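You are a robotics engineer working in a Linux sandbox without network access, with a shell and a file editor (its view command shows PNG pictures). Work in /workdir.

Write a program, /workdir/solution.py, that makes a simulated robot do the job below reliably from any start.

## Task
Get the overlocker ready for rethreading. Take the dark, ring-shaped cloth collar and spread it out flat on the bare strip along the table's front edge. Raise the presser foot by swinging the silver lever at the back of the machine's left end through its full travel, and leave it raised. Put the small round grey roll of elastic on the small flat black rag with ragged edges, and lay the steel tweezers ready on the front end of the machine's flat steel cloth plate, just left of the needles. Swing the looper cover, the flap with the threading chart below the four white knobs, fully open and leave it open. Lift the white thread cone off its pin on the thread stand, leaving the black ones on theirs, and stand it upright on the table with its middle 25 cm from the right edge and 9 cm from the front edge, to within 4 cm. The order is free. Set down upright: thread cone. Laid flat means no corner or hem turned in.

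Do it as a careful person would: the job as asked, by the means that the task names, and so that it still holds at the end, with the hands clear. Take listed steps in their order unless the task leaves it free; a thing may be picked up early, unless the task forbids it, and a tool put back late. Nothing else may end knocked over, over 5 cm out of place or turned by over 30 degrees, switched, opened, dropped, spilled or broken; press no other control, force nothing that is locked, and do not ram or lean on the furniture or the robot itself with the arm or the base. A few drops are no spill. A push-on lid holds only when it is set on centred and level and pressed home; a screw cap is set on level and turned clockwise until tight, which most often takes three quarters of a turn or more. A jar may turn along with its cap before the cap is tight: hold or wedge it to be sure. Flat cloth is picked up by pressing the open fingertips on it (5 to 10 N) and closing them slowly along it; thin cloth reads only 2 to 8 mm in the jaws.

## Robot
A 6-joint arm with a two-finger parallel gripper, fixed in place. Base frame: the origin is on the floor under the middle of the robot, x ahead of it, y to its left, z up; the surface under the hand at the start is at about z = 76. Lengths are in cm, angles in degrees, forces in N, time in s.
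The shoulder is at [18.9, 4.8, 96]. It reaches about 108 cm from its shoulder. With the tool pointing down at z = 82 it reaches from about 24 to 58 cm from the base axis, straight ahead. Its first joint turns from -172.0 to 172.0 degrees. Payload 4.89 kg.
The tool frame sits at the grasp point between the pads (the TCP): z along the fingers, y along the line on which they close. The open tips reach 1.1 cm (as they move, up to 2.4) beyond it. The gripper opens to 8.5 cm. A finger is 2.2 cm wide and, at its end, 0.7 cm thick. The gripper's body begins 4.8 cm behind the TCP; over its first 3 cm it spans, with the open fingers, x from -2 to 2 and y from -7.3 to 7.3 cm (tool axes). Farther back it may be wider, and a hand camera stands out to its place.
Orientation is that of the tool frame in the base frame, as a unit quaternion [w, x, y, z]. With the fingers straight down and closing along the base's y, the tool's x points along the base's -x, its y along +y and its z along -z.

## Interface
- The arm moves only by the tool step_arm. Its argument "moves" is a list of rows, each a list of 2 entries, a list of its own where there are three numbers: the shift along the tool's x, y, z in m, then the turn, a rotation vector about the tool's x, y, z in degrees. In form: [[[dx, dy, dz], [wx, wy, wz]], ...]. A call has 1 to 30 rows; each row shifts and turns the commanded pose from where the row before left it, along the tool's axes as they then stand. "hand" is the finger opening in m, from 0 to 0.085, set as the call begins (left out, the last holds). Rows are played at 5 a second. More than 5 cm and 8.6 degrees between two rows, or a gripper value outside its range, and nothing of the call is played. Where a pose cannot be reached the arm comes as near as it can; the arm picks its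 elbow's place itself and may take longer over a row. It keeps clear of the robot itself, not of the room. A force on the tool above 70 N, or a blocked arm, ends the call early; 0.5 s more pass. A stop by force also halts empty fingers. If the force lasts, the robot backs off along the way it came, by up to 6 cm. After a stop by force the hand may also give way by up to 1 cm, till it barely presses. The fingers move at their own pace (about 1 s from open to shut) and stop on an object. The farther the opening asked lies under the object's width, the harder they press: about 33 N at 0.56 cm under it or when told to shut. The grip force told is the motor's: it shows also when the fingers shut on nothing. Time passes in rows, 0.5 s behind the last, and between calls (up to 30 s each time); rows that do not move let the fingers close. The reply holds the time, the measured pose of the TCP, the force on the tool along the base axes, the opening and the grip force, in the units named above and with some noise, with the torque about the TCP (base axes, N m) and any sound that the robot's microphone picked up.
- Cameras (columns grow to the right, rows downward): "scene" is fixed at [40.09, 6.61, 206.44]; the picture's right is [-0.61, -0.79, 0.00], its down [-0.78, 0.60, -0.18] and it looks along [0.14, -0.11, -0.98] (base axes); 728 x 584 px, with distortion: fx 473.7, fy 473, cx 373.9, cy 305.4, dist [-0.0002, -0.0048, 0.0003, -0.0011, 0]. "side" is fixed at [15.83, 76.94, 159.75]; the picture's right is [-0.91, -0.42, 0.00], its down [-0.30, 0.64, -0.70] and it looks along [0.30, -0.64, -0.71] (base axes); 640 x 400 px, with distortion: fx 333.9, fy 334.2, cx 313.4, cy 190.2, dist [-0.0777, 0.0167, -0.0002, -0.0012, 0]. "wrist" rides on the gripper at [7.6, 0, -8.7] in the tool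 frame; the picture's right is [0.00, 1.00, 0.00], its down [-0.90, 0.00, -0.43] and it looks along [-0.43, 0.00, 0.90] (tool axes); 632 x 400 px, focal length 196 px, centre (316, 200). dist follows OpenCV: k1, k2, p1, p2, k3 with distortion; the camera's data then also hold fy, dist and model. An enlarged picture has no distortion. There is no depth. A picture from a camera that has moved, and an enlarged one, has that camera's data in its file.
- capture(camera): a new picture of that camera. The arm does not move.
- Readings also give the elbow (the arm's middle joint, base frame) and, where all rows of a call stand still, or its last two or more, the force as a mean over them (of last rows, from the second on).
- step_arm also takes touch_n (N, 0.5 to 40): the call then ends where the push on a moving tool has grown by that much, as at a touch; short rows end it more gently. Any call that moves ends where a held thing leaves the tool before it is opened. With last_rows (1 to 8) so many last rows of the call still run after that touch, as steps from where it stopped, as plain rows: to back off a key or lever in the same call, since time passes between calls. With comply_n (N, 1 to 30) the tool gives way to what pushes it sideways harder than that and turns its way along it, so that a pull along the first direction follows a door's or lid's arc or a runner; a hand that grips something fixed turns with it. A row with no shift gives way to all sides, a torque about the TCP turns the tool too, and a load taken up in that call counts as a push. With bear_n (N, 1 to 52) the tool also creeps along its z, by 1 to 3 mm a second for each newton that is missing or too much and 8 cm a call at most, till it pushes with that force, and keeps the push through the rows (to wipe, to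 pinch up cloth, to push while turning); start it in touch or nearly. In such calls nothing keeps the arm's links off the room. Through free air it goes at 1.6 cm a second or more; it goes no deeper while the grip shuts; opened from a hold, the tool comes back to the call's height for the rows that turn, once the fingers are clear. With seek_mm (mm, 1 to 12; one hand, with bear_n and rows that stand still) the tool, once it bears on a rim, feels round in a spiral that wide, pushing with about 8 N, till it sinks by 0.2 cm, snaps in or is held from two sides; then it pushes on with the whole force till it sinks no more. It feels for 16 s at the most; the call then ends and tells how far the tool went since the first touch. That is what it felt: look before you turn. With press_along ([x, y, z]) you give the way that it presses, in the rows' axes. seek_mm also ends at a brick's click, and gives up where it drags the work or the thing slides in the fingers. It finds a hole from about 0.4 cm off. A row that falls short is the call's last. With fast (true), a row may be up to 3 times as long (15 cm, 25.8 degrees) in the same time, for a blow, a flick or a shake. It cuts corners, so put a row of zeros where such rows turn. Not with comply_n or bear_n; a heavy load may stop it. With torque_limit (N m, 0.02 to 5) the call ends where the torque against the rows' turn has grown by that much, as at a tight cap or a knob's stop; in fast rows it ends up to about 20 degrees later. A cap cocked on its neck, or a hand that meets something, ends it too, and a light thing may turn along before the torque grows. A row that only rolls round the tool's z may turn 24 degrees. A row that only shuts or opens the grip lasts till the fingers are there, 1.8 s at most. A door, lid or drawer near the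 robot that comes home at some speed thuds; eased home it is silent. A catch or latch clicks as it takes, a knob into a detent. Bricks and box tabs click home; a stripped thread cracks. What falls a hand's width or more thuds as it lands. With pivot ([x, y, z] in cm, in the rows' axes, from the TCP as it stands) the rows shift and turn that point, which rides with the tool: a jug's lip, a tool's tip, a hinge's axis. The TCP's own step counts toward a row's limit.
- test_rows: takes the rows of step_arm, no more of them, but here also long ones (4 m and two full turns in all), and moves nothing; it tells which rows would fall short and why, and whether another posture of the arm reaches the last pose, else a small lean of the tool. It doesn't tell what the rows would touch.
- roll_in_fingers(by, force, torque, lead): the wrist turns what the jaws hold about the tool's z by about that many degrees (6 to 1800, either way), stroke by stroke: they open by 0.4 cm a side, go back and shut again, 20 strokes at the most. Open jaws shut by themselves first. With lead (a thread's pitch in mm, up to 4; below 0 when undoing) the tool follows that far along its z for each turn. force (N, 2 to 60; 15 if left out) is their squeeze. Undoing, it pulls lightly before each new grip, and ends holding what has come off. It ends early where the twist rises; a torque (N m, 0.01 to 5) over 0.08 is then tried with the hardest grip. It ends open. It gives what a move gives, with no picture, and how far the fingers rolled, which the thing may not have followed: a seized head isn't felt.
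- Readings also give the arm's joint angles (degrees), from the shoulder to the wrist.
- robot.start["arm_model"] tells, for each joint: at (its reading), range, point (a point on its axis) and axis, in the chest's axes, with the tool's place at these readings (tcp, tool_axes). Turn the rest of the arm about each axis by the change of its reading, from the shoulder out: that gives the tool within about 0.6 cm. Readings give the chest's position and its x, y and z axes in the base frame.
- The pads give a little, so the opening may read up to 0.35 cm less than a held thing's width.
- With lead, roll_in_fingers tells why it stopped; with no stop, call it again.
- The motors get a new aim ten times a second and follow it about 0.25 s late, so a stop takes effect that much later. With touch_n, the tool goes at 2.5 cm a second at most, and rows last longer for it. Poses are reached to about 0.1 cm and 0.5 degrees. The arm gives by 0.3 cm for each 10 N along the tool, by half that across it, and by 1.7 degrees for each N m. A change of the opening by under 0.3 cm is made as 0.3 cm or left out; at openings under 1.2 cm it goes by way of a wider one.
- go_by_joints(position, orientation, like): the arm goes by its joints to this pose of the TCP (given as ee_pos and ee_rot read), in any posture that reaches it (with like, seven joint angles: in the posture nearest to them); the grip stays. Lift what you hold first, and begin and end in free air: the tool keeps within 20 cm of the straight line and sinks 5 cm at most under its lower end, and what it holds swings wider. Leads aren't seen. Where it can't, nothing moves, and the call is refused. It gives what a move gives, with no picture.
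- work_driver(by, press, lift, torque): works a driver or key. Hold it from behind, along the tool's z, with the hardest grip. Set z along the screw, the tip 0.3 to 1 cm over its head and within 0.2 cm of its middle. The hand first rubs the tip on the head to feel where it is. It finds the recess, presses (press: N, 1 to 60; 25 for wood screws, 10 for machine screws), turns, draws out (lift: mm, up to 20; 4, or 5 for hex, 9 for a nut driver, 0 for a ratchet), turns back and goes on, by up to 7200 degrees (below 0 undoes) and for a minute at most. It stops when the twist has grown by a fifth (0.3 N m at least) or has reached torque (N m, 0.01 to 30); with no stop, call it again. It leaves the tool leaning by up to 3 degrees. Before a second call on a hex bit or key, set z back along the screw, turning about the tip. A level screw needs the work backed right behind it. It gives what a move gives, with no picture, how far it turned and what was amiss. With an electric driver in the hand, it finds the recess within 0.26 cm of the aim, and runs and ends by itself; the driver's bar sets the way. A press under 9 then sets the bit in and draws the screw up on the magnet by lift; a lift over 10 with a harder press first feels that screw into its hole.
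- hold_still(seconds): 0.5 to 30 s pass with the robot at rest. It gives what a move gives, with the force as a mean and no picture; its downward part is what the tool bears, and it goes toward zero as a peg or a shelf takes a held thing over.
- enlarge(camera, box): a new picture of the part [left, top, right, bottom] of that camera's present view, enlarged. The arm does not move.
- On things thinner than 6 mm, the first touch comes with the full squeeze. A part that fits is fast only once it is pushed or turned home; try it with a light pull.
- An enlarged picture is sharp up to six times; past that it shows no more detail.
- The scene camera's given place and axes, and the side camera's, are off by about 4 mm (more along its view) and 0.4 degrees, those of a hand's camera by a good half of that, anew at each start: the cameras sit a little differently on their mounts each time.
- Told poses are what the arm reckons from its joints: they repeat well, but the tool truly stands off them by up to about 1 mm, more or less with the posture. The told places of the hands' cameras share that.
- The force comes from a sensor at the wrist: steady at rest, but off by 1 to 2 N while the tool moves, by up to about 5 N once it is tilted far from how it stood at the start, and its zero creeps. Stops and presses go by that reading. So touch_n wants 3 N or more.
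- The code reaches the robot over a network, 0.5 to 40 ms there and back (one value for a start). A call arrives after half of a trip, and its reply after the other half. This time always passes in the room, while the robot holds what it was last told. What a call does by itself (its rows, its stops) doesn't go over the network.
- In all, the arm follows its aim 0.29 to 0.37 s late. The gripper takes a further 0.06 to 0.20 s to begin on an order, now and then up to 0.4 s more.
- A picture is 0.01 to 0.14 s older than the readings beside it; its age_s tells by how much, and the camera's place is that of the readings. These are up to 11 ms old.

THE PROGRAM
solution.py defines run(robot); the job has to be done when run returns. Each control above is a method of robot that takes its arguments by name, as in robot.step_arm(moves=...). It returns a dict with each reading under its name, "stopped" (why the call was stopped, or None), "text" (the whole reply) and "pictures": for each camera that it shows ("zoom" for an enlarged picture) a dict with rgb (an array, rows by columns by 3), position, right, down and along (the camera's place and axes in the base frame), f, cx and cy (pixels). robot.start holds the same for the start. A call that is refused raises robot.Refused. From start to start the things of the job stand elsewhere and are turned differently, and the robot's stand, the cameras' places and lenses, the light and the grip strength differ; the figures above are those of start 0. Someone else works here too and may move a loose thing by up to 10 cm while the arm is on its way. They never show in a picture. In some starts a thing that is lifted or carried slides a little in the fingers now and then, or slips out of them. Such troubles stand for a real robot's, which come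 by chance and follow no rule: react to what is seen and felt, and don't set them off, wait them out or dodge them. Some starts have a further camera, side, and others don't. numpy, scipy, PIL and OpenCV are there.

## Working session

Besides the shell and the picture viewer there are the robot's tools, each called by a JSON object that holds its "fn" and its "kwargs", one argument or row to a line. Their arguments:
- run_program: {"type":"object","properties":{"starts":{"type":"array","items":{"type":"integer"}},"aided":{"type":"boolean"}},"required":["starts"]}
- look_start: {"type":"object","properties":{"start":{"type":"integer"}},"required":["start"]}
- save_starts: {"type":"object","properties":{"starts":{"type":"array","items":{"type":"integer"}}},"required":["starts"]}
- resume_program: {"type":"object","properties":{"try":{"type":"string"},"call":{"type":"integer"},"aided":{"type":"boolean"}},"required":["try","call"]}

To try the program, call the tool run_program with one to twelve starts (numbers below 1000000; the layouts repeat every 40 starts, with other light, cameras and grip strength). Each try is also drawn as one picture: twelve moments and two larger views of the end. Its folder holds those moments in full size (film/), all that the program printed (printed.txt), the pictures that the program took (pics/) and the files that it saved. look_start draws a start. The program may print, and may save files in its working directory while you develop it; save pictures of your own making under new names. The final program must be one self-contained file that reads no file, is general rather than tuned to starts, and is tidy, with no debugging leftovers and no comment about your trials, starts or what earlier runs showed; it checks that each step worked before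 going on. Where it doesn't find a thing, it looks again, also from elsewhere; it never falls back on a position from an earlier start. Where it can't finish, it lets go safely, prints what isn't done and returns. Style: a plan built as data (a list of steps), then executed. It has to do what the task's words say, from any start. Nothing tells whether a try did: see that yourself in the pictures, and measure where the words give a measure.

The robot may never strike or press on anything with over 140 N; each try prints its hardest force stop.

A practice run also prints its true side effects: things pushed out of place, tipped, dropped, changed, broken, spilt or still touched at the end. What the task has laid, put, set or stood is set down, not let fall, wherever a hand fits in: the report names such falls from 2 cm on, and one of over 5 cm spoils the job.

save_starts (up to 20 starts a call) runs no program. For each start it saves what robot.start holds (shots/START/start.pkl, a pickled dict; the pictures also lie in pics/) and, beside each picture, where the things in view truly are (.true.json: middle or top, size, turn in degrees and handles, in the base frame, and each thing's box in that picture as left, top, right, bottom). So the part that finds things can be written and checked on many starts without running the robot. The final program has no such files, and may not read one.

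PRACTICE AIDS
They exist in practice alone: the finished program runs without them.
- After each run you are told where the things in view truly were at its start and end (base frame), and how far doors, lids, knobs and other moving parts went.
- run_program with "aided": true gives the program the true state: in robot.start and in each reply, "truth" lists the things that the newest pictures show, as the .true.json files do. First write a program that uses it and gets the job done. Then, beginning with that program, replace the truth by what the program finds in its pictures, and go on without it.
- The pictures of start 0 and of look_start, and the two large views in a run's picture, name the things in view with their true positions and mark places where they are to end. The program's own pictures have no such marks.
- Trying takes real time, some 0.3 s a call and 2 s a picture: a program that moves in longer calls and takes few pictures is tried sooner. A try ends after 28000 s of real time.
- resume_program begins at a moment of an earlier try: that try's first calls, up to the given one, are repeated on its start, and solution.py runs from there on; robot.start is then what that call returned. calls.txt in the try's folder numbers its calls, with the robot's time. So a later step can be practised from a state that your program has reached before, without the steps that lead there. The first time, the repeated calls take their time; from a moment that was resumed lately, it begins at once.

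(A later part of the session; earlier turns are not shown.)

{"fn": "run_program", "kwargs": {
  "starts": [43,44,54,57,155,52,46,47,74,56]
}}

```text
start 43: the program ran to its end; ended at 1843 s after 1890 calls; force stops 0; side effects: none; picture: runs/034_start43/film.png
truly, at the start (base frame, cm): collar middle [53.2, 36.4, 80.2], its own corners [[50.3, 37.1, 76.1], [54.1, 30.9, 77.1], [59.0, 35.5, 82.6], [54.0, 43.3, 76.3]], 67% lying open; sewing table front top [38.5, 11.7, 76.0], turned -45.0 degrees; foot lifter lever middle [69.5, 47.9, 95.0], turned to -0.0 degrees (shut 0.0, open 40.0); elastic roll middle [59.7, -2.7, 76.6], turned -62.0 degrees; rag middle [83.1, 2.1, 76.2], its own corners [[75.5, 6.8, 76.1], [84.3, -6.0, 76.2], [92.5, 0.8, 76.1], [81.0, 10.1, 76.1]], 100% lying open; tweezers middle [61.1, 7.3, 76.4], turned 120.0 degrees; cloth plate top [58.7, 34.6, 82.5], turned -45.0 degrees; looper cover middle [70.8, 23.6, 84.5], turned to -0.0 degrees (shut 0.0, open 80.0); part-used thread cone middle [103.0, 7.6, 98.4], turned 15.0 degrees; lamp head middle [61.8, 30.4, 108.6], turned to 0.0 degrees (shut -50.0, open 50.0); foot pressure screw middle [68.4, 38.8, 100.6], turned to 0.0 degrees (shut -180.0, open 180.0); lamp neck middle [76.3, 29.4, 105.2], turned to 0.0 degrees (shut -25.0, open 70.0); left needle tension knob middle [67.6, 25.4, 93.7], turned to 0.0 degrees (shut -120.0, open 120.0); right needle tension knob middle [69.9, 23.1, 93.7], turned to 0.0 degrees (shut -120.0, open 120.0); oil plug middle [76.3, 33.2, 99.6], turned -45.0 degrees; needle bar middle [64.1, 33.6, 87.6], slid to 0.0 (shut 0.0, open 2.0)
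truly, at the end (base frame, cm): collar middle [12.9, 30.2, 76.4], its own corners [[6.0, 31.2, 76.3], [10.7, 23.5, 76.8], [20.0, 28.9, 76.2], [9.2, 39.9, 76.1]], 100% lying open; sewing table front top [38.5, 11.7, 76.0], turned -45.0 degrees; foot lifter lever middle [69.5, 47.9, 95.0], turned to -0.0 degrees (shut 0.0, open 40.0); elastic roll middle [83.3, 2.3, 76.7], turned -62.0 degrees; rag middle [83.2, 1.6, 76.2], its own corners [[75.6, 6.3, 76.1], [84.4, -6.5, 76.1], [92.6, 0.3, 76.1], [81.1, 9.7, 76.1]], 100% lying open; tweezers middle [61.1, 7.3, 76.4], turned 120.0 degrees; cloth plate top [58.7, 34.6, 82.5], turned -45.0 degrees; looper cover middle [70.8, 23.6, 84.5], turned to -0.0 degrees (shut 0.0, open 80.0); part-used thread cone middle [103.0, 7.6, 98.4], turned 15.0 degrees; shirt front piece middle [41.4, 52.7, 76.3], its own corners [[24.2, 52.3, 76.3], [42.9, 38.4, 76.3], [57.5, 60.0, 76.1], [39.2, 63.5, 76.5]], 100% lying open
truly, parts that move: foot lifter lever turns from 0 (shut) to 40 (open) degrees: -0 at the start, -0 to -0 on the way, -0 at the end; looper cover turns from 0 (shut) to 80 (open) degrees: -0 at the start, -0 to -0 on the way, -0 at the end; lamp head turns from -50 (shut) to 50 (open) degrees: 0 at the start, 0 to 0 on the way, 0 at the end; foot pressure screw turns from -180 (shut) to 180 (open) degrees: 0 at the start, 0 to 0 on the way, 0 at the end; lamp neck turns from -25 (shut) to 70 (open) degrees: 0 at the start, 0 to 0 on the way, 0 at the end; left needle tension knob turns from -120 (shut) to 120 (open) degrees: 0 at the start, 0 to 0 on the way, 0 at the end; right needle tension knob turns from -120 (shut) to 120 (open) degrees: 0 at the start, 0 to 0 on the way, 0 at the end; needle bar slides from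 0 (shut) to 20 (open) mm: 0 at the start, 0 to 0 on the way, 0 at the end
eezers on the cloth plate: Trouble('a pose was out of reach')
backing off: Trouble('a pose was out of reach')
lay the tweezers on the cloth plate: Trouble('a pose was out of reach')
backing off: Trouble('a pose was out of reach')
lay the tweezers on the cloth plate: Trouble('a pose was out of reach')
backing off: Trouble('a pose was out of reach')
lay the tweezers on the cloth plate: Trouble('a pose was out of reach')
backing off: Trouble('a pose was out of reach')
lay the tweezers on the cloth plate: Trouble('a pose was out of reach')
backing off: Trouble('a pose was out of reach')
lay the tweezers on the cloth plate: Trouble('a pose was out of reach')
backing off: Trouble('a pose was out of reach')
raise the presser foot: Trouble('a pose was out of reach')
backing off: Trouble('a pose was out of reach')
raise the presser foot: Trouble('a pose was out of reach')
backing off: Trouble('a pose was out of reach')
raise the presser foot: Trouble('a pose was out of reach')
backing off: Trouble('a pose was out of reach')
open the looper cover: Trouble('a pose was out of reach')
backing off: Trouble('a pose was out of reach')
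open the looper cover: Trouble('a pose was out of reach')
backing off: Trouble('a pose was out of reach')
open the looper cover: Trouble('a pose was out of reach')
backing off: Trouble('a pose was out of reach')
stand the white cone on the table: Trouble('a pose was out of reach')
backing off: Trouble('a pose was out of reach')
stand the white cone on the table: Trouble('a pose was out of reach')
backing off: Trouble('a pose was out of reach')
stand the white cone on the table: Trouble('a pose was out of reach')
backing off: Trouble('a pose was out of reach')
stand the white cone on the table: Trouble('a pose was out of reach')
backing off: Trouble('a pose was out of reach')
stand the white cone on the table: Trouble('a pose was out of reach')
backing off: Trouble('a pose was out of reach')
stand the white cone on the table: Trouble('a pose was out of reach')
backing off: Trouble('a pose was out of reach')
stand the white cone on the table: Trouble('a pose was out of reach')
backing off: Trouble('a pose was out of reach')
stand the white cone on the table: Trouble('a pose was out of reach')
backing off: Trouble('a pose was out of reach')
Not done: put the roll of elastic on the rag; spread the collar flat on the front strip; lay the tweezers on the cloth plate; raise the presser foot; open the looper cover; stand the white cone on the table

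start 44: the program ran to its end; ended at 560 s after 393 calls; force stops 0; side effects: none; picture: runs/034_start44/film.png
truly, at the start (base frame, cm): collar middle [31.9, 57.6, 80.2], its own corners [[29.0, 58.3, 76.1], [32.9, 52.1, 77.1], [37.8, 56.8, 82.6], [32.8, 64.5, 76.3]], 67% lying open; sewing table front top [17.3, 32.9, 76.0], turned -45.0 degrees; foot lifter lever middle [48.2, 69.1, 95.0], turned to -0.0 degrees (shut 0.0, open 40.0); elastic roll middle [47.3, 29.6, 76.6], turned -126.0 degrees; rag middle [61.9, 23.3, 76.2], its own corners [[54.3, 28.0, 76.1], [63.1, 15.2, 76.2], [71.3, 22.0, 76.1], [59.8, 31.4, 76.1]], 100% lying open; tweezers middle [39.1, 22.3, 76.4], turned 28.0 degrees; cloth plate top [37.5, 55.9, 82.5], turned -45.0 degrees; looper cover middle [49.5, 44.8, 84.5], turned to -0.0 degrees (shut 0.0, open 80.0); part-used thread cone middle [81.7, 28.9, 98.4], turned 15.0 degrees; machine thread middle [63.1, 36.9, 106.5]; machine thread middle [63.6, 41.4, 106.5]; needle magnet middle [61.4, 38.1, 98.8], turned -25.0 degrees; lower looper tension knob middle [53.2, 39.8, 93.7], turned to 0.0 degrees (shut -120.0, open 120.0); upper looper tension knob middle [51.0, 42.1, 93.7], turned to 0.0 degrees (shut -120.0, open 120.0); machine thread middle [62.0, 48.3, 107.5]; lamp neck middle [55.0, 50.6, 105.2], turned to 0.0 degrees (shut -25.0, open 70.0)
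truly, at the end (base frame, cm): collar middle [-4.9, 56.8, 76.3], its own corners [[-12.2, 58.2, 76.1], [-5.6, 48.4, 76.1], [2.6, 56.3, 76.1], [-8.9, 66.7, 76.1]], 100% lying open; sewing table front top [17.3, 32.9, 76.0], turned -45.0 degrees; foot lifter lever middle [48.9, 68.5, 92.6], turned to 40.0 degrees (shut 0.0, open 40.0); elastic roll middle [47.3, 29.6, 76.6], turned -126.0 degrees; rag middle [61.9, 23.3, 76.2], its own corners [[54.3, 28.0, 76.1], [63.1, 15.2, 76.2], [71.3, 22.0, 76.1], [59.8, 31.4, 76.1]], 100% lying open; tweezers middle [37.2, 55.8, 82.9], turned -78.0 degrees; cloth plate top [37.5, 55.9, 82.5], turned -45.0 degrees; looper cover middle [44.6, 39.9, 79.2], turned to 80.0 degrees (shut 0.0, open 80.0); part-used thread cone middle [39.1, 4.5, 82.4], turned 64.0 degrees; lower looper tension knob middle [53.2, 39.8, 93.7], turned to 0.0 degrees (shut -120.0, open 120.0); plus key middle [60.4, 35.8, 84.0], slid to -0.0 (shut 0.0, open 0.2); auto key middle [60.4, 35.8, 81.5], slid to -0.0 (shut 0.0, open 0.2); upper looper tension knob middle [51.0, 42.1, 93.7], turned to 0.0 degrees (shut -120.0, open 120.0); taped pin magnet middle [46.9, 39.1, 76.8], turned -51.0 degrees
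truly, parts that move: foot lifter lever turns from 0 (shut) to 40 (open) degrees: -0 at the start, -0 to 40 on the way, 40 at the end; looper cover turns from 0 (shut) to 80 (open) degrees: -0 at the start, -0 to 80 on the way, 80 at the end; lower looper tension knob turns from -120 (shut) to 120 (open) degrees: 0 at the start, 0 to 0 on the way, 0 at the end; upper looper tension knob turns from -120 (shut) to 120 (open) degrees: 0 at the start, 0 to 0 on the way, 0 at the end; lamp neck turns from -25 (shut) to 70 (open) degrees: 0 at the start, 0 to 0 on the way, 0 at the end; lamp head turns from -50 (shut) to 50 (open) degrees: 0 at the start, 0 to 0 on the way, 0 at the end; left needle tension knob turns from -120 (shut) to 120 (open) degrees: 0 at the start, 0 to 0 on the way, 0 at the end; right needle tension knob turns from -120 (shut) to 120 (open) degrees: 0 at the start, 0 to 0 on the way, 0 at the end
find the table and the machine: Trouble('a pose was out of reach')
backing off: Trouble('a pose was out of reach')
put the roll of elastic on the rag: Trouble('a pose was out of reach')
put the roll of elastic on the rag: Trouble('a pose was out of reach')
put the roll of elastic on the rag: Trouble('a pose was out of reach')
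put the roll of elastic on the rag: Trouble('a pose was out of reach')
put the roll of elastic on the rag: Trouble('a pose was out of reach')
put the roll of elastic on the rag: Trouble('a pose was out of reach')
put the roll of elastic on the rag: Trouble('a pose was out of reach')
put the roll of elastic on the rag: Trouble('a pose was out of reach')
put the roll of elastic on the rag: Trouble('a pose was out of reach')
put the roll of elastic on the rag: Trouble('a pose was out of reach')
put the roll of elastic on the rag: Trouble('a pose was out of reach')
put the roll of elastic on the rag: Trouble('a pose was out of reach')
Not done: put the roll of elastic on the rag

start 54: the program ran to its end; ended at 233 s after 130 calls; force stops 0; side effects: none; picture: runs/034_start54/film.png
truly, at the start (base frame, cm): collar middle [63.3, -11.9, 80.2], its own corners [[61.8, -9.3, 76.1], [60.1, -16.4, 77.1], [66.8, -16.6, 82.6], [68.8, -7.6, 76.3]], 67% lying open; sewing table front top [35.5, -19.0, 76.0], turned -90.0 degrees; foot lifter lever middle [83.0, -15.2, 95.0], turned to -0.0 degrees (shut 0.0, open 40.0); elastic roll middle [47.8, -37.3, 76.6], turned -84.0 degrees; rag middle [60.2, -57.3, 76.2], its own corners [[58.2, -48.6, 76.1], [55.3, -63.9, 76.2], [65.9, -64.8, 76.1], [64.4, -50.1, 76.1]], 100% lying open; tweezers middle [57.2, -37.4, 76.4], turned -82.0 degrees; cloth plate top [66.0, -17.0, 82.5], turned -90.0 degrees; looper cover middle [66.7, -33.4, 84.5], turned to -0.0 degrees (shut 0.0, open 80.0); part-used thread cone middle [78.2, -67.4, 98.4], turned -30.0 degrees; lamp head middle [65.2, -22.2, 108.6], turned to 0.0 degrees (shut -50.0, open 50.0); foot pressure screw middle [75.8, -21.0, 100.6], turned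 to 0.0 degrees (shut -180.0, open 180.0); lamp neck middle [74.7, -33.2, 105.2], turned to 0.0 degrees (shut -25.0, open 70.0); left needle tension knob middle [65.8, -29.9, 93.7], turned to 0.0 degrees (shut -120.0, open 120.0); right needle tension knob middle [65.8, -33.1, 93.7], turned to 0.0 degrees (shut -120.0, open 120.0); oil plug middle [77.4, -30.5, 99.6], turned -90.0 degrees; needle bar middle [69.1, -21.6, 87.6], slid to 0.0 (shut 0.0, open 2.0)
truly, at the end (base frame, cm): collar middle [36.7, 13.3, 76.3], its own corners [[32.1, 19.0, 76.1], [30.8, 7.3, 76.1], [42.0, 8.1, 76.1], [40.1, 23.5, 76.1]], 100% lying open; sewing table front top [35.5, -19.0, 76.0], turned -90.0 degrees; foot lifter lever middle [83.0, -16.1, 92.6], turned to 40.0 degrees (shut 0.0, open 40.0); elastic roll middle [60.6, -57.2, 76.7], turned -84.0 degrees; rag middle [60.2, -57.6, 76.2], its own corners [[58.2, -48.9, 76.1], [55.2, -64.2, 76.1], [65.8, -65.2, 76.1], [64.4, -50.5, 76.1]], 100% lying open; tweezers middle [66.1, -16.9, 82.9], turned -122.0 degrees; cloth plate top [66.0, -17.0, 82.5], turned -90.0 degrees; looper cover middle [59.8, -33.4, 79.2], turned to 80.0 degrees (shut 0.0, open 80.0); part-used thread cone middle [30.7, -54.8, 82.4], turned -19.0 degrees; lower looper tension knob middle [65.8, -39.5, 93.7], turned to 0.0 degrees (shut -120.0, open 120.0); taped pin magnet middle [60.8, -35.5, 76.8], turned -96.0 degrees; plus key middle [68.0, -47.4, 84.0], slid to -0.0 (shut 0.0, open 0.2)
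truly, parts that move: foot lifter lever turns from 0 (shut) to 40 (open) degrees: -0 at the start, -0 to 40 on the way, 40 at the end; looper cover turns from 0 (shut) to 80 (open) degrees: -0 at the start, -0 to 80 on the way, 80 at the end; lamp head turns from -50 (shut) to 50 (open) degrees: 0 at the start, 0 to 0 on the way, 0 at the end; foot pressure screw turns from -180 (shut) to 180 (open) degrees: 0 at the start, 0 to 0 on the way, 0 at the end; lamp neck turns from -25 (shut) to 70 (open) degrees: 0 at the start, 0 to 0 on the way, 0 at the end; left needle tension knob turns from -120 (shut) to 120 (open) degrees: 0 at the start, 0 to 0 on the way, 0 at the end; right needle tension knob turns from -120 (shut) to 120 (open) degrees: 0 at the start, 0 to 0 on the way, 0 at the end; needle bar slides from 0 (shut) to 20 (open) mm: 0 at the start, 0 to 0 on the way, 0 at the end
All done.

start 57: the program ran to its end; ended at 274 s after 155 calls; force stops 0; side effects: none; picture: runs/034_start57/film.png
truly, at the start (base frame, cm): collar middle [63.3, -11.9, 80.2], its own corners [[61.8, -9.3, 76.1], [60.1, -16.4, 77.1], [66.8, -16.6, 82.6], [68.8, -7.6, 76.3]], 67% lying open; sewing table front top [35.5, -19.0, 76.0], turned -90.0 degrees; foot lifter lever middle [83.0, -15.2, 95.0], turned to -0.0 degrees (shut 0.0, open 40.0); elastic roll middle [46.2, -33.4, 76.6], turned 140.0 degrees; rag middle [60.2, -57.3, 76.2], its own corners [[58.2, -48.6, 76.1], [55.3, -63.9, 76.2], [65.9, -64.8, 76.1], [64.4, -50.1, 76.1]], 100% lying open; tweezers middle [57.2, -37.4, 76.4], turned -82.0 degrees; cloth plate top [66.0, -17.0, 82.5], turned -90.0 degrees; looper cover middle [66.7, -33.4, 84.5], turned to -0.0 degrees (shut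 0.0, open 80.0); part-used thread cone middle [78.2, -67.4, 98.4], turned -30.0 degrees; lamp head middle [65.2, -22.2, 108.6], turned to 0.0 degrees (shut -50.0, open 50.0); foot pressure screw middle [75.8, -21.0, 100.6], turned to 0.0 degrees (shut -180.0, open 180.0); lamp neck middle [74.7, -33.2, 105.2], turned to 0.0 degrees (shut -25.0, open 70.0); left needle tension knob middle [65.8, -29.9, 93.7], turned to 0.0 degrees (shut -120.0, open 120.0); right needle tension knob middle [65.8, -33.1, 93.7], turned to 0.0 degrees (shut -120.0, open 120.0); oil plug middle [77.4, -30.5, 99.6], turned -90.0 degrees; machine thread middle [80.1, -35.2, 107.5]
truly, at the end (base frame, cm): collar middle [33.2, 12.8, 76.3], its own corners [[31.1, 20.0, 76.1], [25.4, 9.7, 76.1], [36.1, 5.8, 76.1], [40.3, 20.8, 76.1]], 100% lying open; sewing table front top [35.5, -19.0, 76.0], turned -90.0 degrees; foot lifter lever middle [83.0, -16.1, 92.6], turned to 40.0 degrees (shut 0.0, open 40.0); elastic roll middle [60.3, -57.5, 76.7], turned 141.0 degrees; rag middle [60.3, -57.3, 76.1], its own corners [[58.2, -48.6, 76.1], [55.3, -63.9, 76.2], [66.0, -64.8, 76.1], [64.4, -50.1, 76.1]], 100% lying open; tweezers middle [66.4, -16.7, 82.9], turned -122.0 degrees; cloth plate top [66.0, -17.0, 82.5], turned -90.0 degrees; looper cover middle [59.8, -33.4, 79.2], turned to 80.0 degrees (shut 0.0, open 80.0); part-used thread cone middle [30.5, -54.8, 82.4], turned -19.0 degrees; threading wire middle [61.3, -41.4, 76.2], turned -92.0 degrees; lower looper tension knob middle [65.8, -39.5, 93.7], turned to 0.0 degrees (shut -120.0, open 120.0); taped pin magnet middle [60.8, -35.5, 76.8], turned -96.0 degrees; plus key middle [68.0, -47.4, 84.0], slid to -0.0 (shut 0.0, open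 0.2); upper looper tension knob middle [65.8, -36.3, 93.7], turned to 0.0 degrees (shut -120.0, open 120.0)
truly, parts that move: foot lifter lever turns from 0 (shut) to 40 (open) degrees: -0 at the start, -0 to 40 on the way, 40 at the end; looper cover turns from 0 (shut) to 80 (open) degrees: -0 at the start, -0 to 80 on the way, 80 at the end; lamp head turns from -50 (shut) to 50 (open) degrees: 0 at the start, 0 to 0 on the way, 0 at the end; foot pressure screw turns from -180 (shut) to 180 (open) degrees: 0 at the start, 0 to 0 on the way, 0 at the end; lamp neck turns from -25 (shut) to 70 (open) degrees: 0 at the start, 0 to 0 on the way, 0 at the end; left needle tension knob turns from -120 (shut) to 120 (open) degrees: 0 at the start, 0 to 0 on the way, 0 at the end; right needle tension knob turns from -120 (shut) to 120 (open) degrees: 0 at the start, 0 to 0 on the way, 0 at the end; upper looper tension knob turns from -120 (shut) to 120 (open) degrees: 0 at the start, 0 to 0 on the way, 0 at the end
All done.

start 155: the program ran to its end; ended at 316 s after 182 calls; force stops 0; side effects: none; picture: runs/034_start155/film.png
truly, at the start (base frame, cm): collar middle [63.3, -21.9, 80.2], its own corners [[61.8, -19.3, 76.1], [60.1, -26.4, 77.1], [66.8, -26.6, 82.6], [68.8, -17.6, 76.3]], 67% lying open; sewing table front top [35.5, -29.0, 76.0], turned -90.0 degrees; foot lifter lever middle [83.0, -25.2, 95.0], turned to -0.0 degrees (shut 0.0, open 40.0); elastic roll middle [43.7, -49.5, 76.6], turned -17.0 degrees; rag middle [60.2, -67.3, 76.2], its own corners [[58.2, -58.6, 76.1], [55.3, -73.9, 76.2], [65.9, -74.8, 76.1], [64.4, -60.1, 76.1]], 100% lying open; tweezers middle [52.9, -51.6, 76.4], turned -117.0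 degrees; cloth plate top [66.0, -27.0, 82.5], turned -90.0 degrees; looper cover middle [66.7, -43.4, 84.5], turned to -0.0 degrees (shut 0.0, open 80.0); part-used thread cone middle [78.2, -77.4, 98.4], turned -30.0 degrees
truly, at the end (base frame, cm): collar middle [35.5, -0.3, 76.3], its own corners [[31.6, 5.8, 76.1], [28.8, -5.7, 76.1], [40.1, -6.2, 76.1], [40.2, 9.4, 76.1]], 100% lying open; sewing table front top [35.5, -29.0, 76.0], turned -90.0 degrees; foot lifter lever middle [83.0, -26.1, 92.6], turned to 40.0 degrees (shut 0.0, open 40.0); elastic roll middle [60.3, -67.1, 76.7], turned -17.0 degrees; rag middle [59.9, -67.8, 76.1], its own corners [[57.9, -59.1, 76.1], [55.0, -74.4, 76.1], [65.6, -75.3, 76.1], [64.1, -60.6, 76.1]], 100% lying open; tweezers middle [65.8, -26.7, 82.9], turned -123.0 degrees; cloth plate top [66.0, -27.0, 82.5], turned -90.0 degrees; looper cover middle [59.8, -43.4, 79.2], turned to 80.0 degrees (shut 0.0, open 80.0); part-used thread cone middle [30.9, -64.8, 82.4], turned 12.0 degrees; threading wire middle [61.3, -51.4, 76.2], turned -92.0 degrees; lower looper tension knob middle [65.8, -49.5, 93.7], turned to 0.0 degrees (shut -120.0, open 120.0); taped pin magnet middle [60.8, -45.5, 76.8], turned -96.0 degrees; plus key middle [68.0, -57.4, 84.0], slid to -0.0 (shut 0.0, open 0.2); upper looper tension knob middle [65.8, -46.3, 93.7], turned to 0.0 degrees (shut -120.0, open 120.0)
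truly, parts that move: foot lifter lever turns from 0 (shut) to 40 (open) degrees: -0 at the start, -0 to 40 on the way, 40 at the end; looper cover turns from 0 (shut) to 80 (open) degrees: -0 at the start, -0 to 80 on the way, 80 at the end; needle bar slides from 0 (shut) to 20 (open) mm: 0 at the start, 0 to 0 on the way, 0 at the end; lamp head turns from -50 (shut) to 50 (open) degrees: 0 at the start, 0 to 0 on the way, 0 at the end; right needle tension knob turns from -120 (shut) to 120 (open) degrees: 0 at the start, 0 to 0 on the way, 0 at the end; upper looper tension knob turns from -120 (shut) to 120 (open) degrees: 0 at the start, 0 to 0 on the way, 0 at the end; left needle tension knob turns from -120 (shut) to 120 (open) degrees: 0 at the start, 0 to 0 on the way, 0 at the end; lower looper tension knob turns from -120 (shut) to 120 (open) degrees: 0 at the start, 0 to 0 on the way, 0 at the end
All done.

start 52: the program ran to its end; ended at 232 s after 136 calls; force stops 0; side effects: none; picture: runs/034_start52/film.png
truly, at the start (base frame, cm): collar middle [63.3, 28.1, 80.2], its own corners [[61.8, 30.7, 76.1], [60.2, 23.6, 77.1], [66.8, 23.4, 82.6], [68.8, 32.4, 76.3]], 67% lying open; sewing table front top [35.5, 21.0, 76.0], turned -90.0 degrees; foot lifter lever middle [83.0, 24.8, 95.0], turned to -0.0 degrees (shut 0.0, open 40.0); elastic roll middle [51.7, 5.2, 76.6], turned 167.0 degrees; rag middle [60.3, -17.3, 76.2], its own corners [[58.2, -8.6, 76.1], [55.3, -23.9, 76.2], [65.9, -24.8, 76.1], [64.4, -10.1, 76.1]], 100% lying open; tweezers middle [57.2, 2.6, 76.4], turned -82.0 degrees; cloth plate top [66.0, 23.0, 82.5], turned -90.0 degrees; looper cover middle [66.7, 6.6, 84.5], turned to -0.0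 degrees (shut 0.0, open 80.0); part-used thread cone middle [78.2, -27.4, 98.4], turned -30.0 degrees; lamp head middle [65.2, 17.8, 108.6], turned to 0.0 degrees (shut -50.0, open 50.0)
truly, at the end (base frame, cm): collar middle [36.2, 49.8, 76.3], its own corners [[31.7, 55.7, 76.1], [30.1, 44.0, 76.1], [41.5, 44.4, 76.1], [39.9, 59.9, 76.1]], 100% lying open; sewing table front top [35.5, 21.0, 76.0], turned -90.0 degrees; foot lifter lever middle [83.0, 23.9, 92.6], turned to 40.0 degrees (shut 0.0, open 40.0); elastic roll middle [60.4, -17.0, 76.7], turned 168.0 degrees; rag middle [60.2, -17.6, 76.1], its own corners [[58.3, -8.9, 76.1], [55.3, -24.2, 76.1], [65.9, -25.2, 76.1], [64.5, -10.4, 76.1]], 100% lying open; tweezers middle [66.1, 23.5, 82.9], turned -122.0 degrees; cloth plate top [66.0, 23.0, 82.5], turned -90.0 degrees; looper cover middle [59.8, 6.6, 79.2], turned to 80.0 degrees (shut 0.0, open 80.0); part-used thread cone middle [30.7, -15.6, 82.4], turned 27.0 degrees; lower looper tension knob middle [65.8, 0.5, 93.7], turned to 0.0 degrees (shut -120.0, open 120.0); plus key middle [68.0, -7.4, 84.0], slid to -0.0 (shut 0.0, open 0.2)
truly, parts that move: foot lifter lever turns from 0 (shut) to 40 (open) degrees: -0 at the start, -0 to 40 on the way, 40 at the end; looper cover turns from 0 (shut) to 80 (open) degrees: -0 at the start, -0 to 80 on the way, 80 at the end; lamp head turns from -50 (shut) to 50 (open) degrees: 0 at the start, 0 to 0 on the way, 0 at the end; foot pressure screw turns from -180 (shut) to 180 (open) degrees: 0 at the start, 0 to 0 on the way, 0 at the end; left needle tension knob turns from -120 (shut) to 120 (open) degrees: 0 at the start, 0 to 0 on the way, 0 at the end; needle bar slides from 0 (shut)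 to 20 (open) mm: 0 at the start, 0 to 0 on the way, 0 at the end; upper looper tension knob turns from -120 (shut) to 120 (open) degrees: 0 at the start, 0 to 0 on the way, 0 at the end; right needle tension knob turns from -120 (shut) to 120 (open) degrees: 0 at the start, 0 to 0 on the way, 0 at the end
All done.

start 46: the program ran to its end; ended at 240 s after 136 calls; force stops 0; side effects: none; picture: runs/034_start46/film.png
truly, at the start (base frame, cm): collar middle [68.3, -6.9, 80.2], its own corners [[66.8, -4.3, 76.1], [65.1, -11.4, 77.1], [71.8, -11.6, 82.6], [73.8, -2.5, 76.3]], 67% lying open; sewing table front top [40.5, -14.0, 76.0], turned -90.0 degrees; foot lifter lever middle [88.0, -10.2, 95.0], turned to -0.0 degrees (shut 0.0, open 40.0); elastic roll middle [48.2, -33.4, 76.6], turned -60.0 degrees; rag middle [65.3, -52.3, 76.2], its own corners [[63.2, -43.6, 76.1], [60.4, -58.9, 76.2], [71.0, -59.8, 76.1], [69.4, -45.1, 76.1]], 100% lying open; tweezers middle [62.2, -32.4, 76.4], turned -82.0 degrees; cloth plate top [71.0, -12.0, 82.5], turned -90.0 degrees; looper cover middle [71.7, -28.3, 84.5], turned to -0.0 degrees (shut 0.0, open 80.0); part-used thread cone middle [83.2, -62.4, 98.4], turned -30.0 degrees; lamp head middle [70.2, -17.2, 108.6], turned to 0.0 degrees (shut -50.0, open 50.0); left needle tension knob middle [70.8, -24.9, 93.7], turned to 0.0 degrees (shut -120.0, open 120.0); foot pressure screw middle [80.8, -16.0, 100.6], turned to 0.0 degrees (shut -180.0, open 180.0); lamp neck middle [79.7, -28.2, 105.2], turned to 0.0 degrees (shut -25.0, open 70.0); right needle tension knob middle [70.8, -28.1, 93.7], turned to 0.0 degrees (shut -120.0, open 120.0); upper looper tension knob middle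 [70.8, -31.3, 93.7], turned to 0.0 degrees (shut -120.0, open 120.0)
truly, at the end (base frame, cm): collar middle [43.1, 15.4, 76.3], its own corners [[39.2, 21.9, 76.3], [36.3, 10.5, 76.1], [47.7, 9.3, 76.1], [47.9, 24.8, 76.1]], 100% lying open; sewing table front top [40.5, -14.0, 76.0], turned -90.0 degrees; foot lifter lever middle [88.0, -11.1, 92.6], turned to 40.0 degrees (shut 0.0, open 40.0); elastic roll middle [65.3, -52.2, 76.7], turned -60.0 degrees; rag middle [65.3, -52.3, 76.1], its own corners [[63.2, -43.6, 76.1], [60.3, -58.9, 76.2], [71.0, -59.8, 76.1], [69.5, -45.1, 76.1]], 100% lying open; tweezers middle [71.4, -11.7, 82.9], turned -122.0 degrees; cloth plate top [71.0, -12.0, 82.5], turned -90.0 degrees; looper cover middle [64.8, -28.3, 79.2], turned to 80.0 degrees (shut 0.0, open 80.0); part-used thread cone middle [36.1, -49.7, 82.4], turned -18.0 degrees; threading wire middle [66.3, -36.4, 76.2], turned -92.0 degrees; lower looper tension knob middle [70.8, -34.5, 93.7], turned to 0.0 degrees (shut -120.0, open 120.0); taped pin magnet middle [65.8, -30.5, 76.8], turned -96.0 degrees; plus key middle [73.0, -42.4, 84.0], slid to -0.0 (shut 0.0, open 0.2); upper looper tension knob middle [70.8, -31.3, 93.7], turned to 0.0 degrees (shut -120.0, open 120.0); auto key middle [73.0, -42.4, 81.5], slid to -0.0 (shut 0.0, open 0.2)
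truly, parts that move: foot lifter lever turns from 0 (shut) to 40 (open) degrees: -0 at the start, -0 to 40 on the way, 40 at the end; looper cover turns from 0 (shut) to 80 (open) degrees: -0 at the start, -0 to 80 on the way, 80 at the end; lamp head turns from -50 (shut) to 50 (open) degrees: 0 at the start, 0 to 0 on the way, 0 at the end; left needle tension knob turns from -120 (shut) to 120 (open) degrees: 0 at the start, 0 to 0 on the way, 0 at the end; foot pressure screw turns from -180 (shut) to 180 (open) degrees: 0 at the start, 0 to 0 on the way, 0 at the end; lamp neck turns from -25 (shut) to 70 (open) degrees: 0 at the start, 0 to 0 on the way, 0 at the end; right needle tension knob turns from -120 (shut) to 120 (open) degrees: 0 at the start, 0 to 0 on the way, 0 at the end; upper looper tension knob turns from -120 (shut) to 120 (open) degrees: 0 at the start, 0 to 0 on the way, 0 at the end
All done.

start 47: the program ran to its end; ended at 231 s after 138 calls; force stops 0; side effects: none; picture: runs/034_start47/film.png
truly, at the start (base frame, cm): collar middle [68.3, 13.1, 80.2], its own corners [[66.8, 15.7, 76.1], [65.1, 8.6, 77.1], [71.8, 8.4, 82.6], [73.8, 17.4, 76.3]], 67% lying open; sewing table front top [40.5, 6.0, 76.0], turned -90.0 degrees; foot lifter lever middle [88.0, 9.8, 95.0], turned to -0.0 degrees (shut 0.0, open 40.0); elastic roll middle [55.0, -13.9, 76.6], turned -14.0 degrees; rag middle [65.2, -32.3, 76.2], its own corners [[63.2, -23.6, 76.1], [60.3, -38.9, 76.2], [70.9, -39.8, 76.1], [69.4, -25.1, 76.1]], 100% lying open; tweezers middle [45.6, -14.3, 76.4], turned 118.0 degrees; cloth plate top [71.0, 8.0, 82.5], turned -90.0 degrees; looper cover middle [71.7, -8.4, 84.5], turned to -0.0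 degrees (shut 0.0, open 80.0); part-used thread cone middle [83.2, -42.4, 98.4], turned -30.0 degrees; needle magnet middle [75.4, -21.5, 98.8], turned -70.0 degrees; lower looper tension knob middle [70.8, -14.5, 93.7], turned to 0.0 degrees (shut -120.0, open 120.0); machine thread middle [79.2, -20.7, 106.5]; upper looper tension knob middle [70.8, -11.3, 93.7], turned to 0.0 degrees (shut -120.0, open 120.0); right needle tension knob middle [70.8, -8.1, 93.7], turned to 0.0 degrees (shut -120.0, open 120.0); lamp head middle [70.2, 2.8, 108.6], turned to 0.0 degrees (shut -50.0, open 50.0); left needle tension knob middle [70.8, -4.9, 93.7], turned to 0.0 degrees (shut -120.0, open 120.0)
truly, at the end (base frame, cm): collar middle [43.4, 35.8, 76.3], its own corners [[39.2, 41.8, 76.1], [37.1, 30.2, 76.1], [48.5, 30.2, 76.1], [47.5, 45.7, 76.1]], 100% lying open; sewing table front top [40.5, 6.0, 76.0], turned -90.0 degrees; foot lifter lever middle [88.0, 8.9, 92.6], turned to 40.0 degrees (shut 0.0, open 40.0); elastic roll middle [65.4, -32.1, 76.7], turned -13.0 degrees; rag middle [65.3, -32.5, 76.1], its own corners [[63.4, -23.8, 76.1], [60.3, -39.1, 76.2], [70.9, -40.1, 76.1], [69.6, -25.4, 76.1]], 100% lying open; tweezers middle [70.9, 8.4, 82.9], turned -123.0 degrees; cloth plate top [71.0, 8.0, 82.5], turned -90.0 degrees; looper cover middle [64.8, -8.4, 79.2], turned to 80.0 degrees (shut 0.0, open 80.0); part-used thread cone middle [37.0, -29.3, 82.4], turned -5.0 degrees; lower looper tension knob middle [70.8, -14.5, 93.7], turned to 0.0 degrees (shut -120.0, open 120.0); plus key middle [73.0, -22.4, 84.0], slid to -0.0 (shut 0.0, open 0.2); upper looper tension knob middle [70.8, -11.3, 93.7], turned to 0.0 degrees (shut -120.0, open 120.0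); taped pin magnet middle [65.8, -10.5, 76.8], turned -96.0 degrees; auto key middle [73.0, -22.4, 81.5], slid to -0.0 (shut 0.0, open 0.2); minus key middle [73.0, -18.0, 84.0], slid to -0.0 (shut 0.0, open 0.2); needle magnet middle [75.4, -21.5, 98.8], turned -70.0 degrees
truly, parts that move: foot lifter lever turns from 0 (shut) to 40 (open) degrees: -0 at the start, -0 to 40 on the way, 40 at the end; looper cover turns from 0 (shut) to 80 (open) degrees: -0 at the start, -0 to 80 on the way, 80 at the end; lower looper tension knob turns from -120 (shut) to 120 (open) degrees: 0 at the start, 0 to 0 on the way, 0 at the end; upper looper tension knob turns from -120 (shut) to 120 (open) degrees: 0 at the start, 0 to 0 on the way, 0 at the end; right needle tension knob turns from -120 (shut) to 120 (open) degrees: 0 at the start, 0 to 0 on the way, 0 at the end; lamp head turns from -50 (shut) to 50 (open) degrees: 0 at the start, 0 to 0 on the way, 0 at the end; left needle tension knob turns from -120 (shut) to 120 (open) degrees: 0 at the start, 0 to 0 on the way, 0 at the end; foot pressure screw turns from -180 (shut) to 180 (open) degrees: 0 at the start, 0 to 0 on the way, 0 at the end
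All done.

start 74: the program ran to its end; ended at 247 s after 147 calls; force stops 0; side effects: none; picture: runs/034_start74/film.png
truly, at the start (base frame, cm): collar middle [68.3, 3.1, 80.2], its own corners [[66.8, 5.7, 76.1], [65.1, -1.4, 77.1], [71.8, -1.6, 82.6], [73.8, 7.5, 76.3]], 67% lying open; sewing table front top [40.5, -4.0, 76.0], turned -90.0 degrees; foot lifter lever middle [88.0, -0.2, 95.0], turned to -0.0 degrees (shut 0.0, open 40.0); elastic roll middle [50.2, -17.0, 76.6], turned 117.0 degrees; rag middle [65.3, -42.3, 76.2], its own corners [[63.2, -33.6, 76.1], [60.4, -48.9, 76.2], [71.0, -49.8, 76.1], [69.4, -35.1, 76.1]], 100% lying open; tweezers middle [62.2, -22.4, 76.4], turned -82.0 degrees; cloth plate top [71.0, -2.0, 82.5], turned -90.0 degrees; looper cover middle [71.7, -18.3, 84.5], turned to -0.0 degrees (shut 0.0, open 80.0); part-used thread cone middle [83.2, -52.4, 98.4], turned -30.0 degrees; machine thread middle [75.8, -33.5, 106.5]; lamp head middle [70.2, -7.2, 108.6], turned to 0.0 degrees (shut -50.0, open 50.0); lower looper tension knob middle [70.8, -24.5, 93.7], turned to 0.0 degrees (shut -120.0, open 120.0); upper looper tension knob middle [70.8, -21.3, 93.7], turned to 0.0 degrees (shut -120.0, open 120.0); needle magnet middle [75.4, -31.5, 98.8], turned -70.0 degrees
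truly, at the end (base frame, cm): collar middle [43.3, 24.9, 76.3], its own corners [[38.5, 30.6, 76.1], [37.4, 18.9, 76.1], [48.8, 19.8, 76.1], [46.5, 35.1, 76.1]], 100% lying open; sewing table front top [40.5, -4.0, 76.0], turned -90.0 degrees; foot lifter lever middle [88.0, -1.1, 92.6], turned to 40.0 degrees (shut 0.0, open 40.0); elastic roll middle [65.5, -41.9, 76.7], turned 112.0 degrees; rag middle [65.3, -43.0, 76.1], its own corners [[63.4, -34.2, 76.1], [60.3, -49.5, 76.1], [70.9, -50.6, 76.1], [69.6, -35.9, 76.1]], 100% lying open; tweezers middle [71.1, -1.7, 82.9], turned -120.0 degrees; cloth plate top [71.0, -2.0, 82.5], turned -90.0 degrees; looper cover middle [64.8, -18.3, 79.2], turned to 80.0 degrees (shut 0.0, open 80.0); part-used thread cone middle [36.7, -40.4, 82.4], turned -11.0 degrees; lower looper tension knob middle [70.8, -24.5, 93.7], turned to 0.0 degrees (shut -120.0, open 120.0); plus key middle [73.0, -32.4, 84.0], slid to -0.0 (shut 0.0, open 0.2); taped pin magnet middle [65.8, -20.5, 76.8], turned -96.0 degrees; upper looper tension knob middle [70.8, -21.3, 93.7], turned to 0.0 degrees (shut -120.0, open 120.0); auto key middle [73.0, -32.4, 81.5], slid to -0.0 (shut 0.0, open 0.2); minus key middle [73.0, -28.0, 84.0], slid to -0.0 (shut 0.0, open 0.2)
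truly, parts that move: foot lifter lever turns from 0 (shut) to 40 (open) degrees: -0 at the start, -0 to 40 on the way, 40 at the end; looper cover turns from 0 (shut) to 80 (open) degrees: -0 at the start, -0 to 80 on the way, 80 at the end; lamp head turns from -50 (shut) to 50 (open) degrees: 0 at the start, 0 to 0 on the way, 0 at the end; lower looper tension knob turns from -120 (shut) to 120 (open) degrees: 0 at the start, 0 to 0 on the way, 0 at the end; upper looper tension knob turns from -120 (shut) to 120 (open) degrees: 0 at the start, 0 to 0 on the way, 0 at the end; lamp neck turns from -25 (shut) to 70 (open) degrees: 0 at the start, 0 to 0 on the way, 0 at the end; needle bar slides from 0 (shut) to 20 (open) mm: 0 at the start, 0 to 0 on the way, 0 at the end; left needle tension knob turns from -120 (shut) to 120 (open) degrees: 0 at the start, 0 to 0 on the way, 0 at the end
put the roll of elastic on the rag: Trouble('the fingers closed to 0.00 cm, which is not the thing')
All done.

start 56: the program ran to its end; ended at 226 s after 130 calls; force stops 0; side effects: none; picture: runs/034_start56/film.png
truly, at the start (base frame, cm): collar middle [63.3, 8.1, 80.2], its own corners [[61.8, 10.7, 76.1], [60.1, 3.6, 77.1], [66.8, 3.4, 82.6], [68.8, 12.4, 76.3]], 67% lying open; sewing table front top [35.5, 1.0, 76.0], turned -90.0 degrees; foot lifter lever middle [83.0, 4.8, 95.0], turned to -0.0 degrees (shut 0.0, open 40.0); elastic roll middle [45.1, -12.8, 76.6], turned -109.0 degrees; rag middle [60.2, -37.3, 76.2], its own corners [[58.2, -28.6, 76.1], [55.3, -43.9, 76.2], [65.9, -44.8, 76.1], [64.4, -30.1, 76.1]], 100% lying open; tweezers middle [57.2, -17.4, 76.4], turned -82.0 degrees; cloth plate top [66.0, 3.0,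 82.5], turned -90.0 degrees; looper cover middle [66.7, -13.4, 84.5], turned to -0.0 degrees (shut 0.0, open 80.0); part-used thread cone middle [78.2, -47.4, 98.4], turned -30.0 degrees; machine thread middle [70.8, -28.5, 106.5]; machine thread middle [74.2, -25.7, 106.5]; needle magnet middle [70.4, -26.5, 98.8], turned -70.0 degrees; lower looper tension knob middle [65.8, -19.5, 93.7], turned to 0.0 degrees (shut -120.0, open 120.0); machine thread middle [78.0, -19.7, 107.5]; upper looper tension knob middle [65.8, -16.3, 93.7], turned to 0.0 degrees (shut -120.0, open 120.0); lamp head middle [65.2, -2.2, 108.6], turned to 0.0 degrees (shut -50.0, open 50.0)
truly, at the end (base frame, cm): collar middle [37.4, 33.2, 76.3], its own corners [[33.9, 39.9, 76.3], [30.6, 28.6, 76.1], [41.8, 26.8, 76.1], [42.7, 42.2, 76.1]], 100% lying open; sewing table front top [35.5, 1.0, 76.0], turned -90.0 degrees; foot lifter lever middle [83.0, 3.9, 92.6], turned to 40.0 degrees (shut 0.0, open 40.0); elastic roll middle [60.4, -37.1, 76.7], turned -109.0 degrees; rag middle [60.1, -37.7, 76.1], its own corners [[58.4, -28.9, 76.2], [55.0, -44.1, 76.1], [65.6, -45.4, 76.1], [64.5, -30.7, 76.1]], 100% lying open; tweezers middle [65.8, 2.8, 82.9], turned -122.0 degrees; cloth plate top [66.0, 3.0, 82.5], turned -90.0 degrees; looper cover middle [59.8, -13.4, 79.2], turned to 80.0 degrees (shut 0.0, open 80.0); part-used thread cone middle [31.0, -34.3, 82.4], turned -3.0 degrees; lower looper tension knob middle [65.8, -19.5, 93.7], turned to 0.0 degrees (shut -120.0, open 120.0); plus key middle [68.0, -27.4, 84.0], slid to -0.0 (shut 0.0, open 0.2); taped pin magnet middle [60.8, -15.5, 76.8], turned -96.0 degrees; upper looper tension knob middle [65.8, -16.3, 93.7], turned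 to 0.0 degrees (shut -120.0, open 120.0); auto key middle [68.0, -27.4, 81.5], slid to -0.0 (shut 0.0, open 0.2)
truly, parts that move: foot lifter lever turns from 0 (shut) to 40 (open) degrees: -0 at the start, -0 to 40 on the way, 40 at the end; looper cover turns from 0 (shut) to 80 (open) degrees: -0 at the start, -0 to 80 on the way, 80 at the end; lower looper tension knob turns from -120 (shut) to 120 (open) degrees: 0 at the start, 0 to 0 on the way, 0 at the end; upper looper tension knob turns from -120 (shut) to 120 (open) degrees: 0 at the start, 0 to 0 on the way, 0 at the end; lamp head turns from -50 (shut) to 50 (open) degrees: 0 at the start, 0 to 0 on the way, 0 at the end; lamp neck turns from -25 (shut) to 70 (open) degrees: 0 at the start, 0 to 0 on the way, 0 at the end; needle bar slides from 0 (shut) to 20 (open) mm: 0 at the start, 0 to 0 on the way, 0 at the end; left needle tension knob turns from -120 (shut) to 120 (open) degrees: 0 at the start, 0 to 0 on the way, 0 at the end
All done.
```

```bash
cd /workdir; head -60 runs/034_start44/log.txt | cut -c1-170; echo ......; grep -n -m3 -B28 -A6 "xxxx" /dev/null; grep -n "" runs/034_start43/printed.txt | head -8 | cut -c1-200; sed -n 1,200p runs/034_start43/log.txt | grep -n -E "STEP|find_|CHECK" | cut -c1-150 | head -50
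```

```text
STEP find the table and the machine
    find_table #0 (np.float64(44.9), np.float64(22.449999999991338), None)
      play 10 None  [40.    3.69 38.08] F [0.8, 0.3, 0.0] op 8.5 t 2.8 
      play 2 None  [40.    3.69 38.09] F [0.8, 0.3, 0.0] op 8.5 t 3.9 
      play 3 8.5  [40.    3.69 38.08] F [0.6, 0.0, 0.3] op 8.5 t 5.2 
      play 9 None {'touch_n': 15} [39.96  3.69 47.04] F [0.1, 0.2, -0.6] op 8.5 t 9.4 
      play 16 None  [38.82  3.68 44.9 ] F [0.3, 0.9, 0.8] op 8.5 t 10.3 
STEP find the table and the machine
    find_table #0 (np.float64(44.9), np.float64(22.449999999991338), None)
      play 4 None  [39.95 15.03 44.9 ] F [0.9, 0.0, -0.6] op 8.5 t 12.3 
    find_table #0 (np.float64(44.95), np.float64(22.449999999991338), np.float64(-48.85000000000461))
      play 1 8.5  [20.05 63.76 44.83] F [0.4, 0.9, 0.5] op 8.5 t 13.7 
      play 10 None  [16.96 79.93 13.96] F [-0.7, 0.8, 0.2] op 8.5 t 16.4 
    camera_offset #0 [ 0.09  0.   -0.18]
      play 11 None  [29.89 45.   28.74] F [-0.9, 1.3, -0.1] op 8.5 t 19.3 
    find_knobs #1 True
      play 1 None  [31.41 44.16 27.75] F [-1.0, 1.0, 0.1] op 8.5 t 20.2 
      play 5 None  [33.27 49.68 27.78] F [-1.0, -0.2, -0.6] op 8.5 t 21.9 
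    find_knobs #3 True
    find_knobs #3 True
CHECK find the table and the machine True
STEP put the roll of elastic on the rag
      play 8 None  [-13.95  -1.96  28.47] F [0.5, 0.9, 0.4] op 8.5 t 24.3 
    find_roll #4 [-9.48 -7.75  0.  ]
      play 5 None  [-11.03  -7.82   9.92] F [0.9, 0.3, 0.4] op 8.5 t 26.6 
    find_roll #5 None
      play 9 None  [-14.1  -26.01  28.5 ] F [0.1, 1.4, -0.3] op 8.5 t 29.3 
    find_roll #6 [-9.52 -7.75  0.  ]
      play 8 None  [-10.86  -7.71  10.03] F [-0.2, 0.3, 0.4] op 8.5 t 32.2 
    find_roll #7 None
      play 11 None  [-13.96  23.99  28.48] F [0.1, -0.6, 0.2] op 8.5 t 35.2 
    find_roll #8 None
      play 7 None  [-27.23   0.96  28.55] F [0.0, 1.2, -0.1] op 8.5 t 37.8 
    find_roll #9 None
      play 7 None  [-27.26 -24.08  28.61] F [0.4, 1.1, 0.2] op 8.5 t 40.5 
    find_roll #10 None
      play 12 None  [-27.17   6.63  28.53] F [1.2, 0.0, 0.6] op 8.5 t 43.2 
      play 2 None  [-27.15   6.63  28.53] F [1.2, -0.1, 0.5] op 8.5 t 44.3 
      play 3 8.5  [-27.15   6.62  28.53] F [1.1, -0.1, 0.4] op 8.5 t 45.6 
      play 9 None {'touch_n': 15} [-27.15   6.62  28.63] F [1.0, 0.1, 0.3] op 8.5 t 46.4 
      play 3 None  [-17.05   6.67  24.  ] F [0.1, 0.6, -0.8] op 8.5 t 47.7 
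STEP put the roll of elastic on the rag
      play 5 None  [-10.99  -7.74  28.52] F [-0.3, 1.1, 0.3] op 8.5 t 49.4 
    find_roll #11 [-9.52 -7.83  0.  ]
      play 4 None  [-11.01  -7.81   9.92] F [0.4, 1.1, 0.7] op 8.5 t 51.5 
    find_roll #12 None
      play 5 None  [-13.92  -1.91  28.5 ] F [0.5, -0.1, -0.6] op 8.5 t 53.3 
    find_roll #13 [-9.45 -7.83  0.  ]
      play 5 None  [-11.03  -7.8    9.92] F [-0.2, 0.9, 0.6] op 8.5 t 55.7 
    find_roll #14 None
      play 9 None  [-14.01 -26.02  28.53] F [0.0, 0.1, -0.2] op 8.5 t 58.4 
    find_roll #15 [-9.5  -7.78  0.  ]
      play 8 None  [-10.97  -7.74   9.93] F [0.8, 0.7, 0.4] op 8.5 t 61.1 
    find_roll #16 None
      play 11 None  [-13.79  24.    28.49] F [0.5, 0.1, -0.1] op 8.5 t 64.2 
    find_roll #17 None
      play 7 None  [-27.32   0.99  28.54] F [-0.2, 0.9, -0.4] op 8.5 t 66.9 
    find_roll #18 None
      play 7 None  [-27.34 -24.14  28.53] F [0.1, 1.0, -0.1] op 8.5 t 69.6 
    find_roll #19 None
......
1:spread the collar flat on the front strip: Trouble('a pose was out of reach')
2:spread the collar flat on the front strip: Trouble('a pose was out of reach')
3:spread the collar flat on the front strip: Trouble('a pose was out of reach')
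4:backing off: Trouble('a pose was out of reach')
5:spread the collar flat on the front strip: Trouble('a pose was out of reach')
6:backing off: Trouble('a pose was out of reach')
7:spread the collar flat on the front strip: Trouble('a pose was out of reach')
8:backing off: Trouble('a pose was out of reach')
1:STEP find the table and the machine
2:    find_table #0 (np.float64(45.15), np.float64(22.149999999991355), np.float64(-79.95000000000285))
7:    find_knobs #1 True
10:    find_knobs #3 True
11:    find_knobs #3 True
12:CHECK find the table and the machine True
13:STEP put the roll of elastic on the rag
15:    find_roll #4 [-23.29  -9.55   0.  ]
17:    find_roll #5 [-23.28  -9.43   0.  ]
23:    find_rag #6 [ -3.07 -22.65   0.  ]
29:    find_rag #7 [ -3.36 -22.99   0.  ]
30:    find_roll #7 [ -3.14 -22.62   0.2 ]
31:CHECK put the roll of elastic on the rag True
32:STEP spread the collar flat on the front strip
35:    find_draped_band #8 [-1.3 18.5  6.6]
51:STEP spread the collar flat on the front strip
53:    find_collar #9 area 119.1 spread 144.5 fit 65 dent 2.11 kink 0.098 U 5.50 mid [-26.93  48.19   0.  ] cut False
64:STEP spread the collar flat on the front strip
66:    find_collar #10 area 117.8 spread 141.5 fit 62 dent 2.31 kink 0.130 U 6.07 mid [-31.14  49.97   0.  ] cut False
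77:STEP spread the collar flat on the front strip
83:STEP spread the collar flat on the front strip
89:STEP spread the collar flat on the front strip
95:STEP spread the collar flat on the front strip
101:STEP spread the collar flat on the front strip
107:STEP spread the collar flat on the front strip
113:STEP spread the collar flat on the front strip
119:STEP spread the collar flat on the front strip
125:STEP spread the collar flat on the front strip
131:STEP spread the collar flat on the front strip
137:STEP spread the collar flat on the front strip
143:STEP spread the collar flat on the front strip
149:STEP spread the collar flat on the front strip
155:STEP spread the collar flat on the front strip
161:STEP spread the collar flat on the front strip
167:STEP spread the collar flat on the front strip
173:STEP spread the collar flat on the front strip
179:STEP spread the collar flat on the front strip
185:STEP spread the collar flat on the front strip
191:STEP spread the collar flat on the front strip
197:STEP spread the collar flat on the front strip
```

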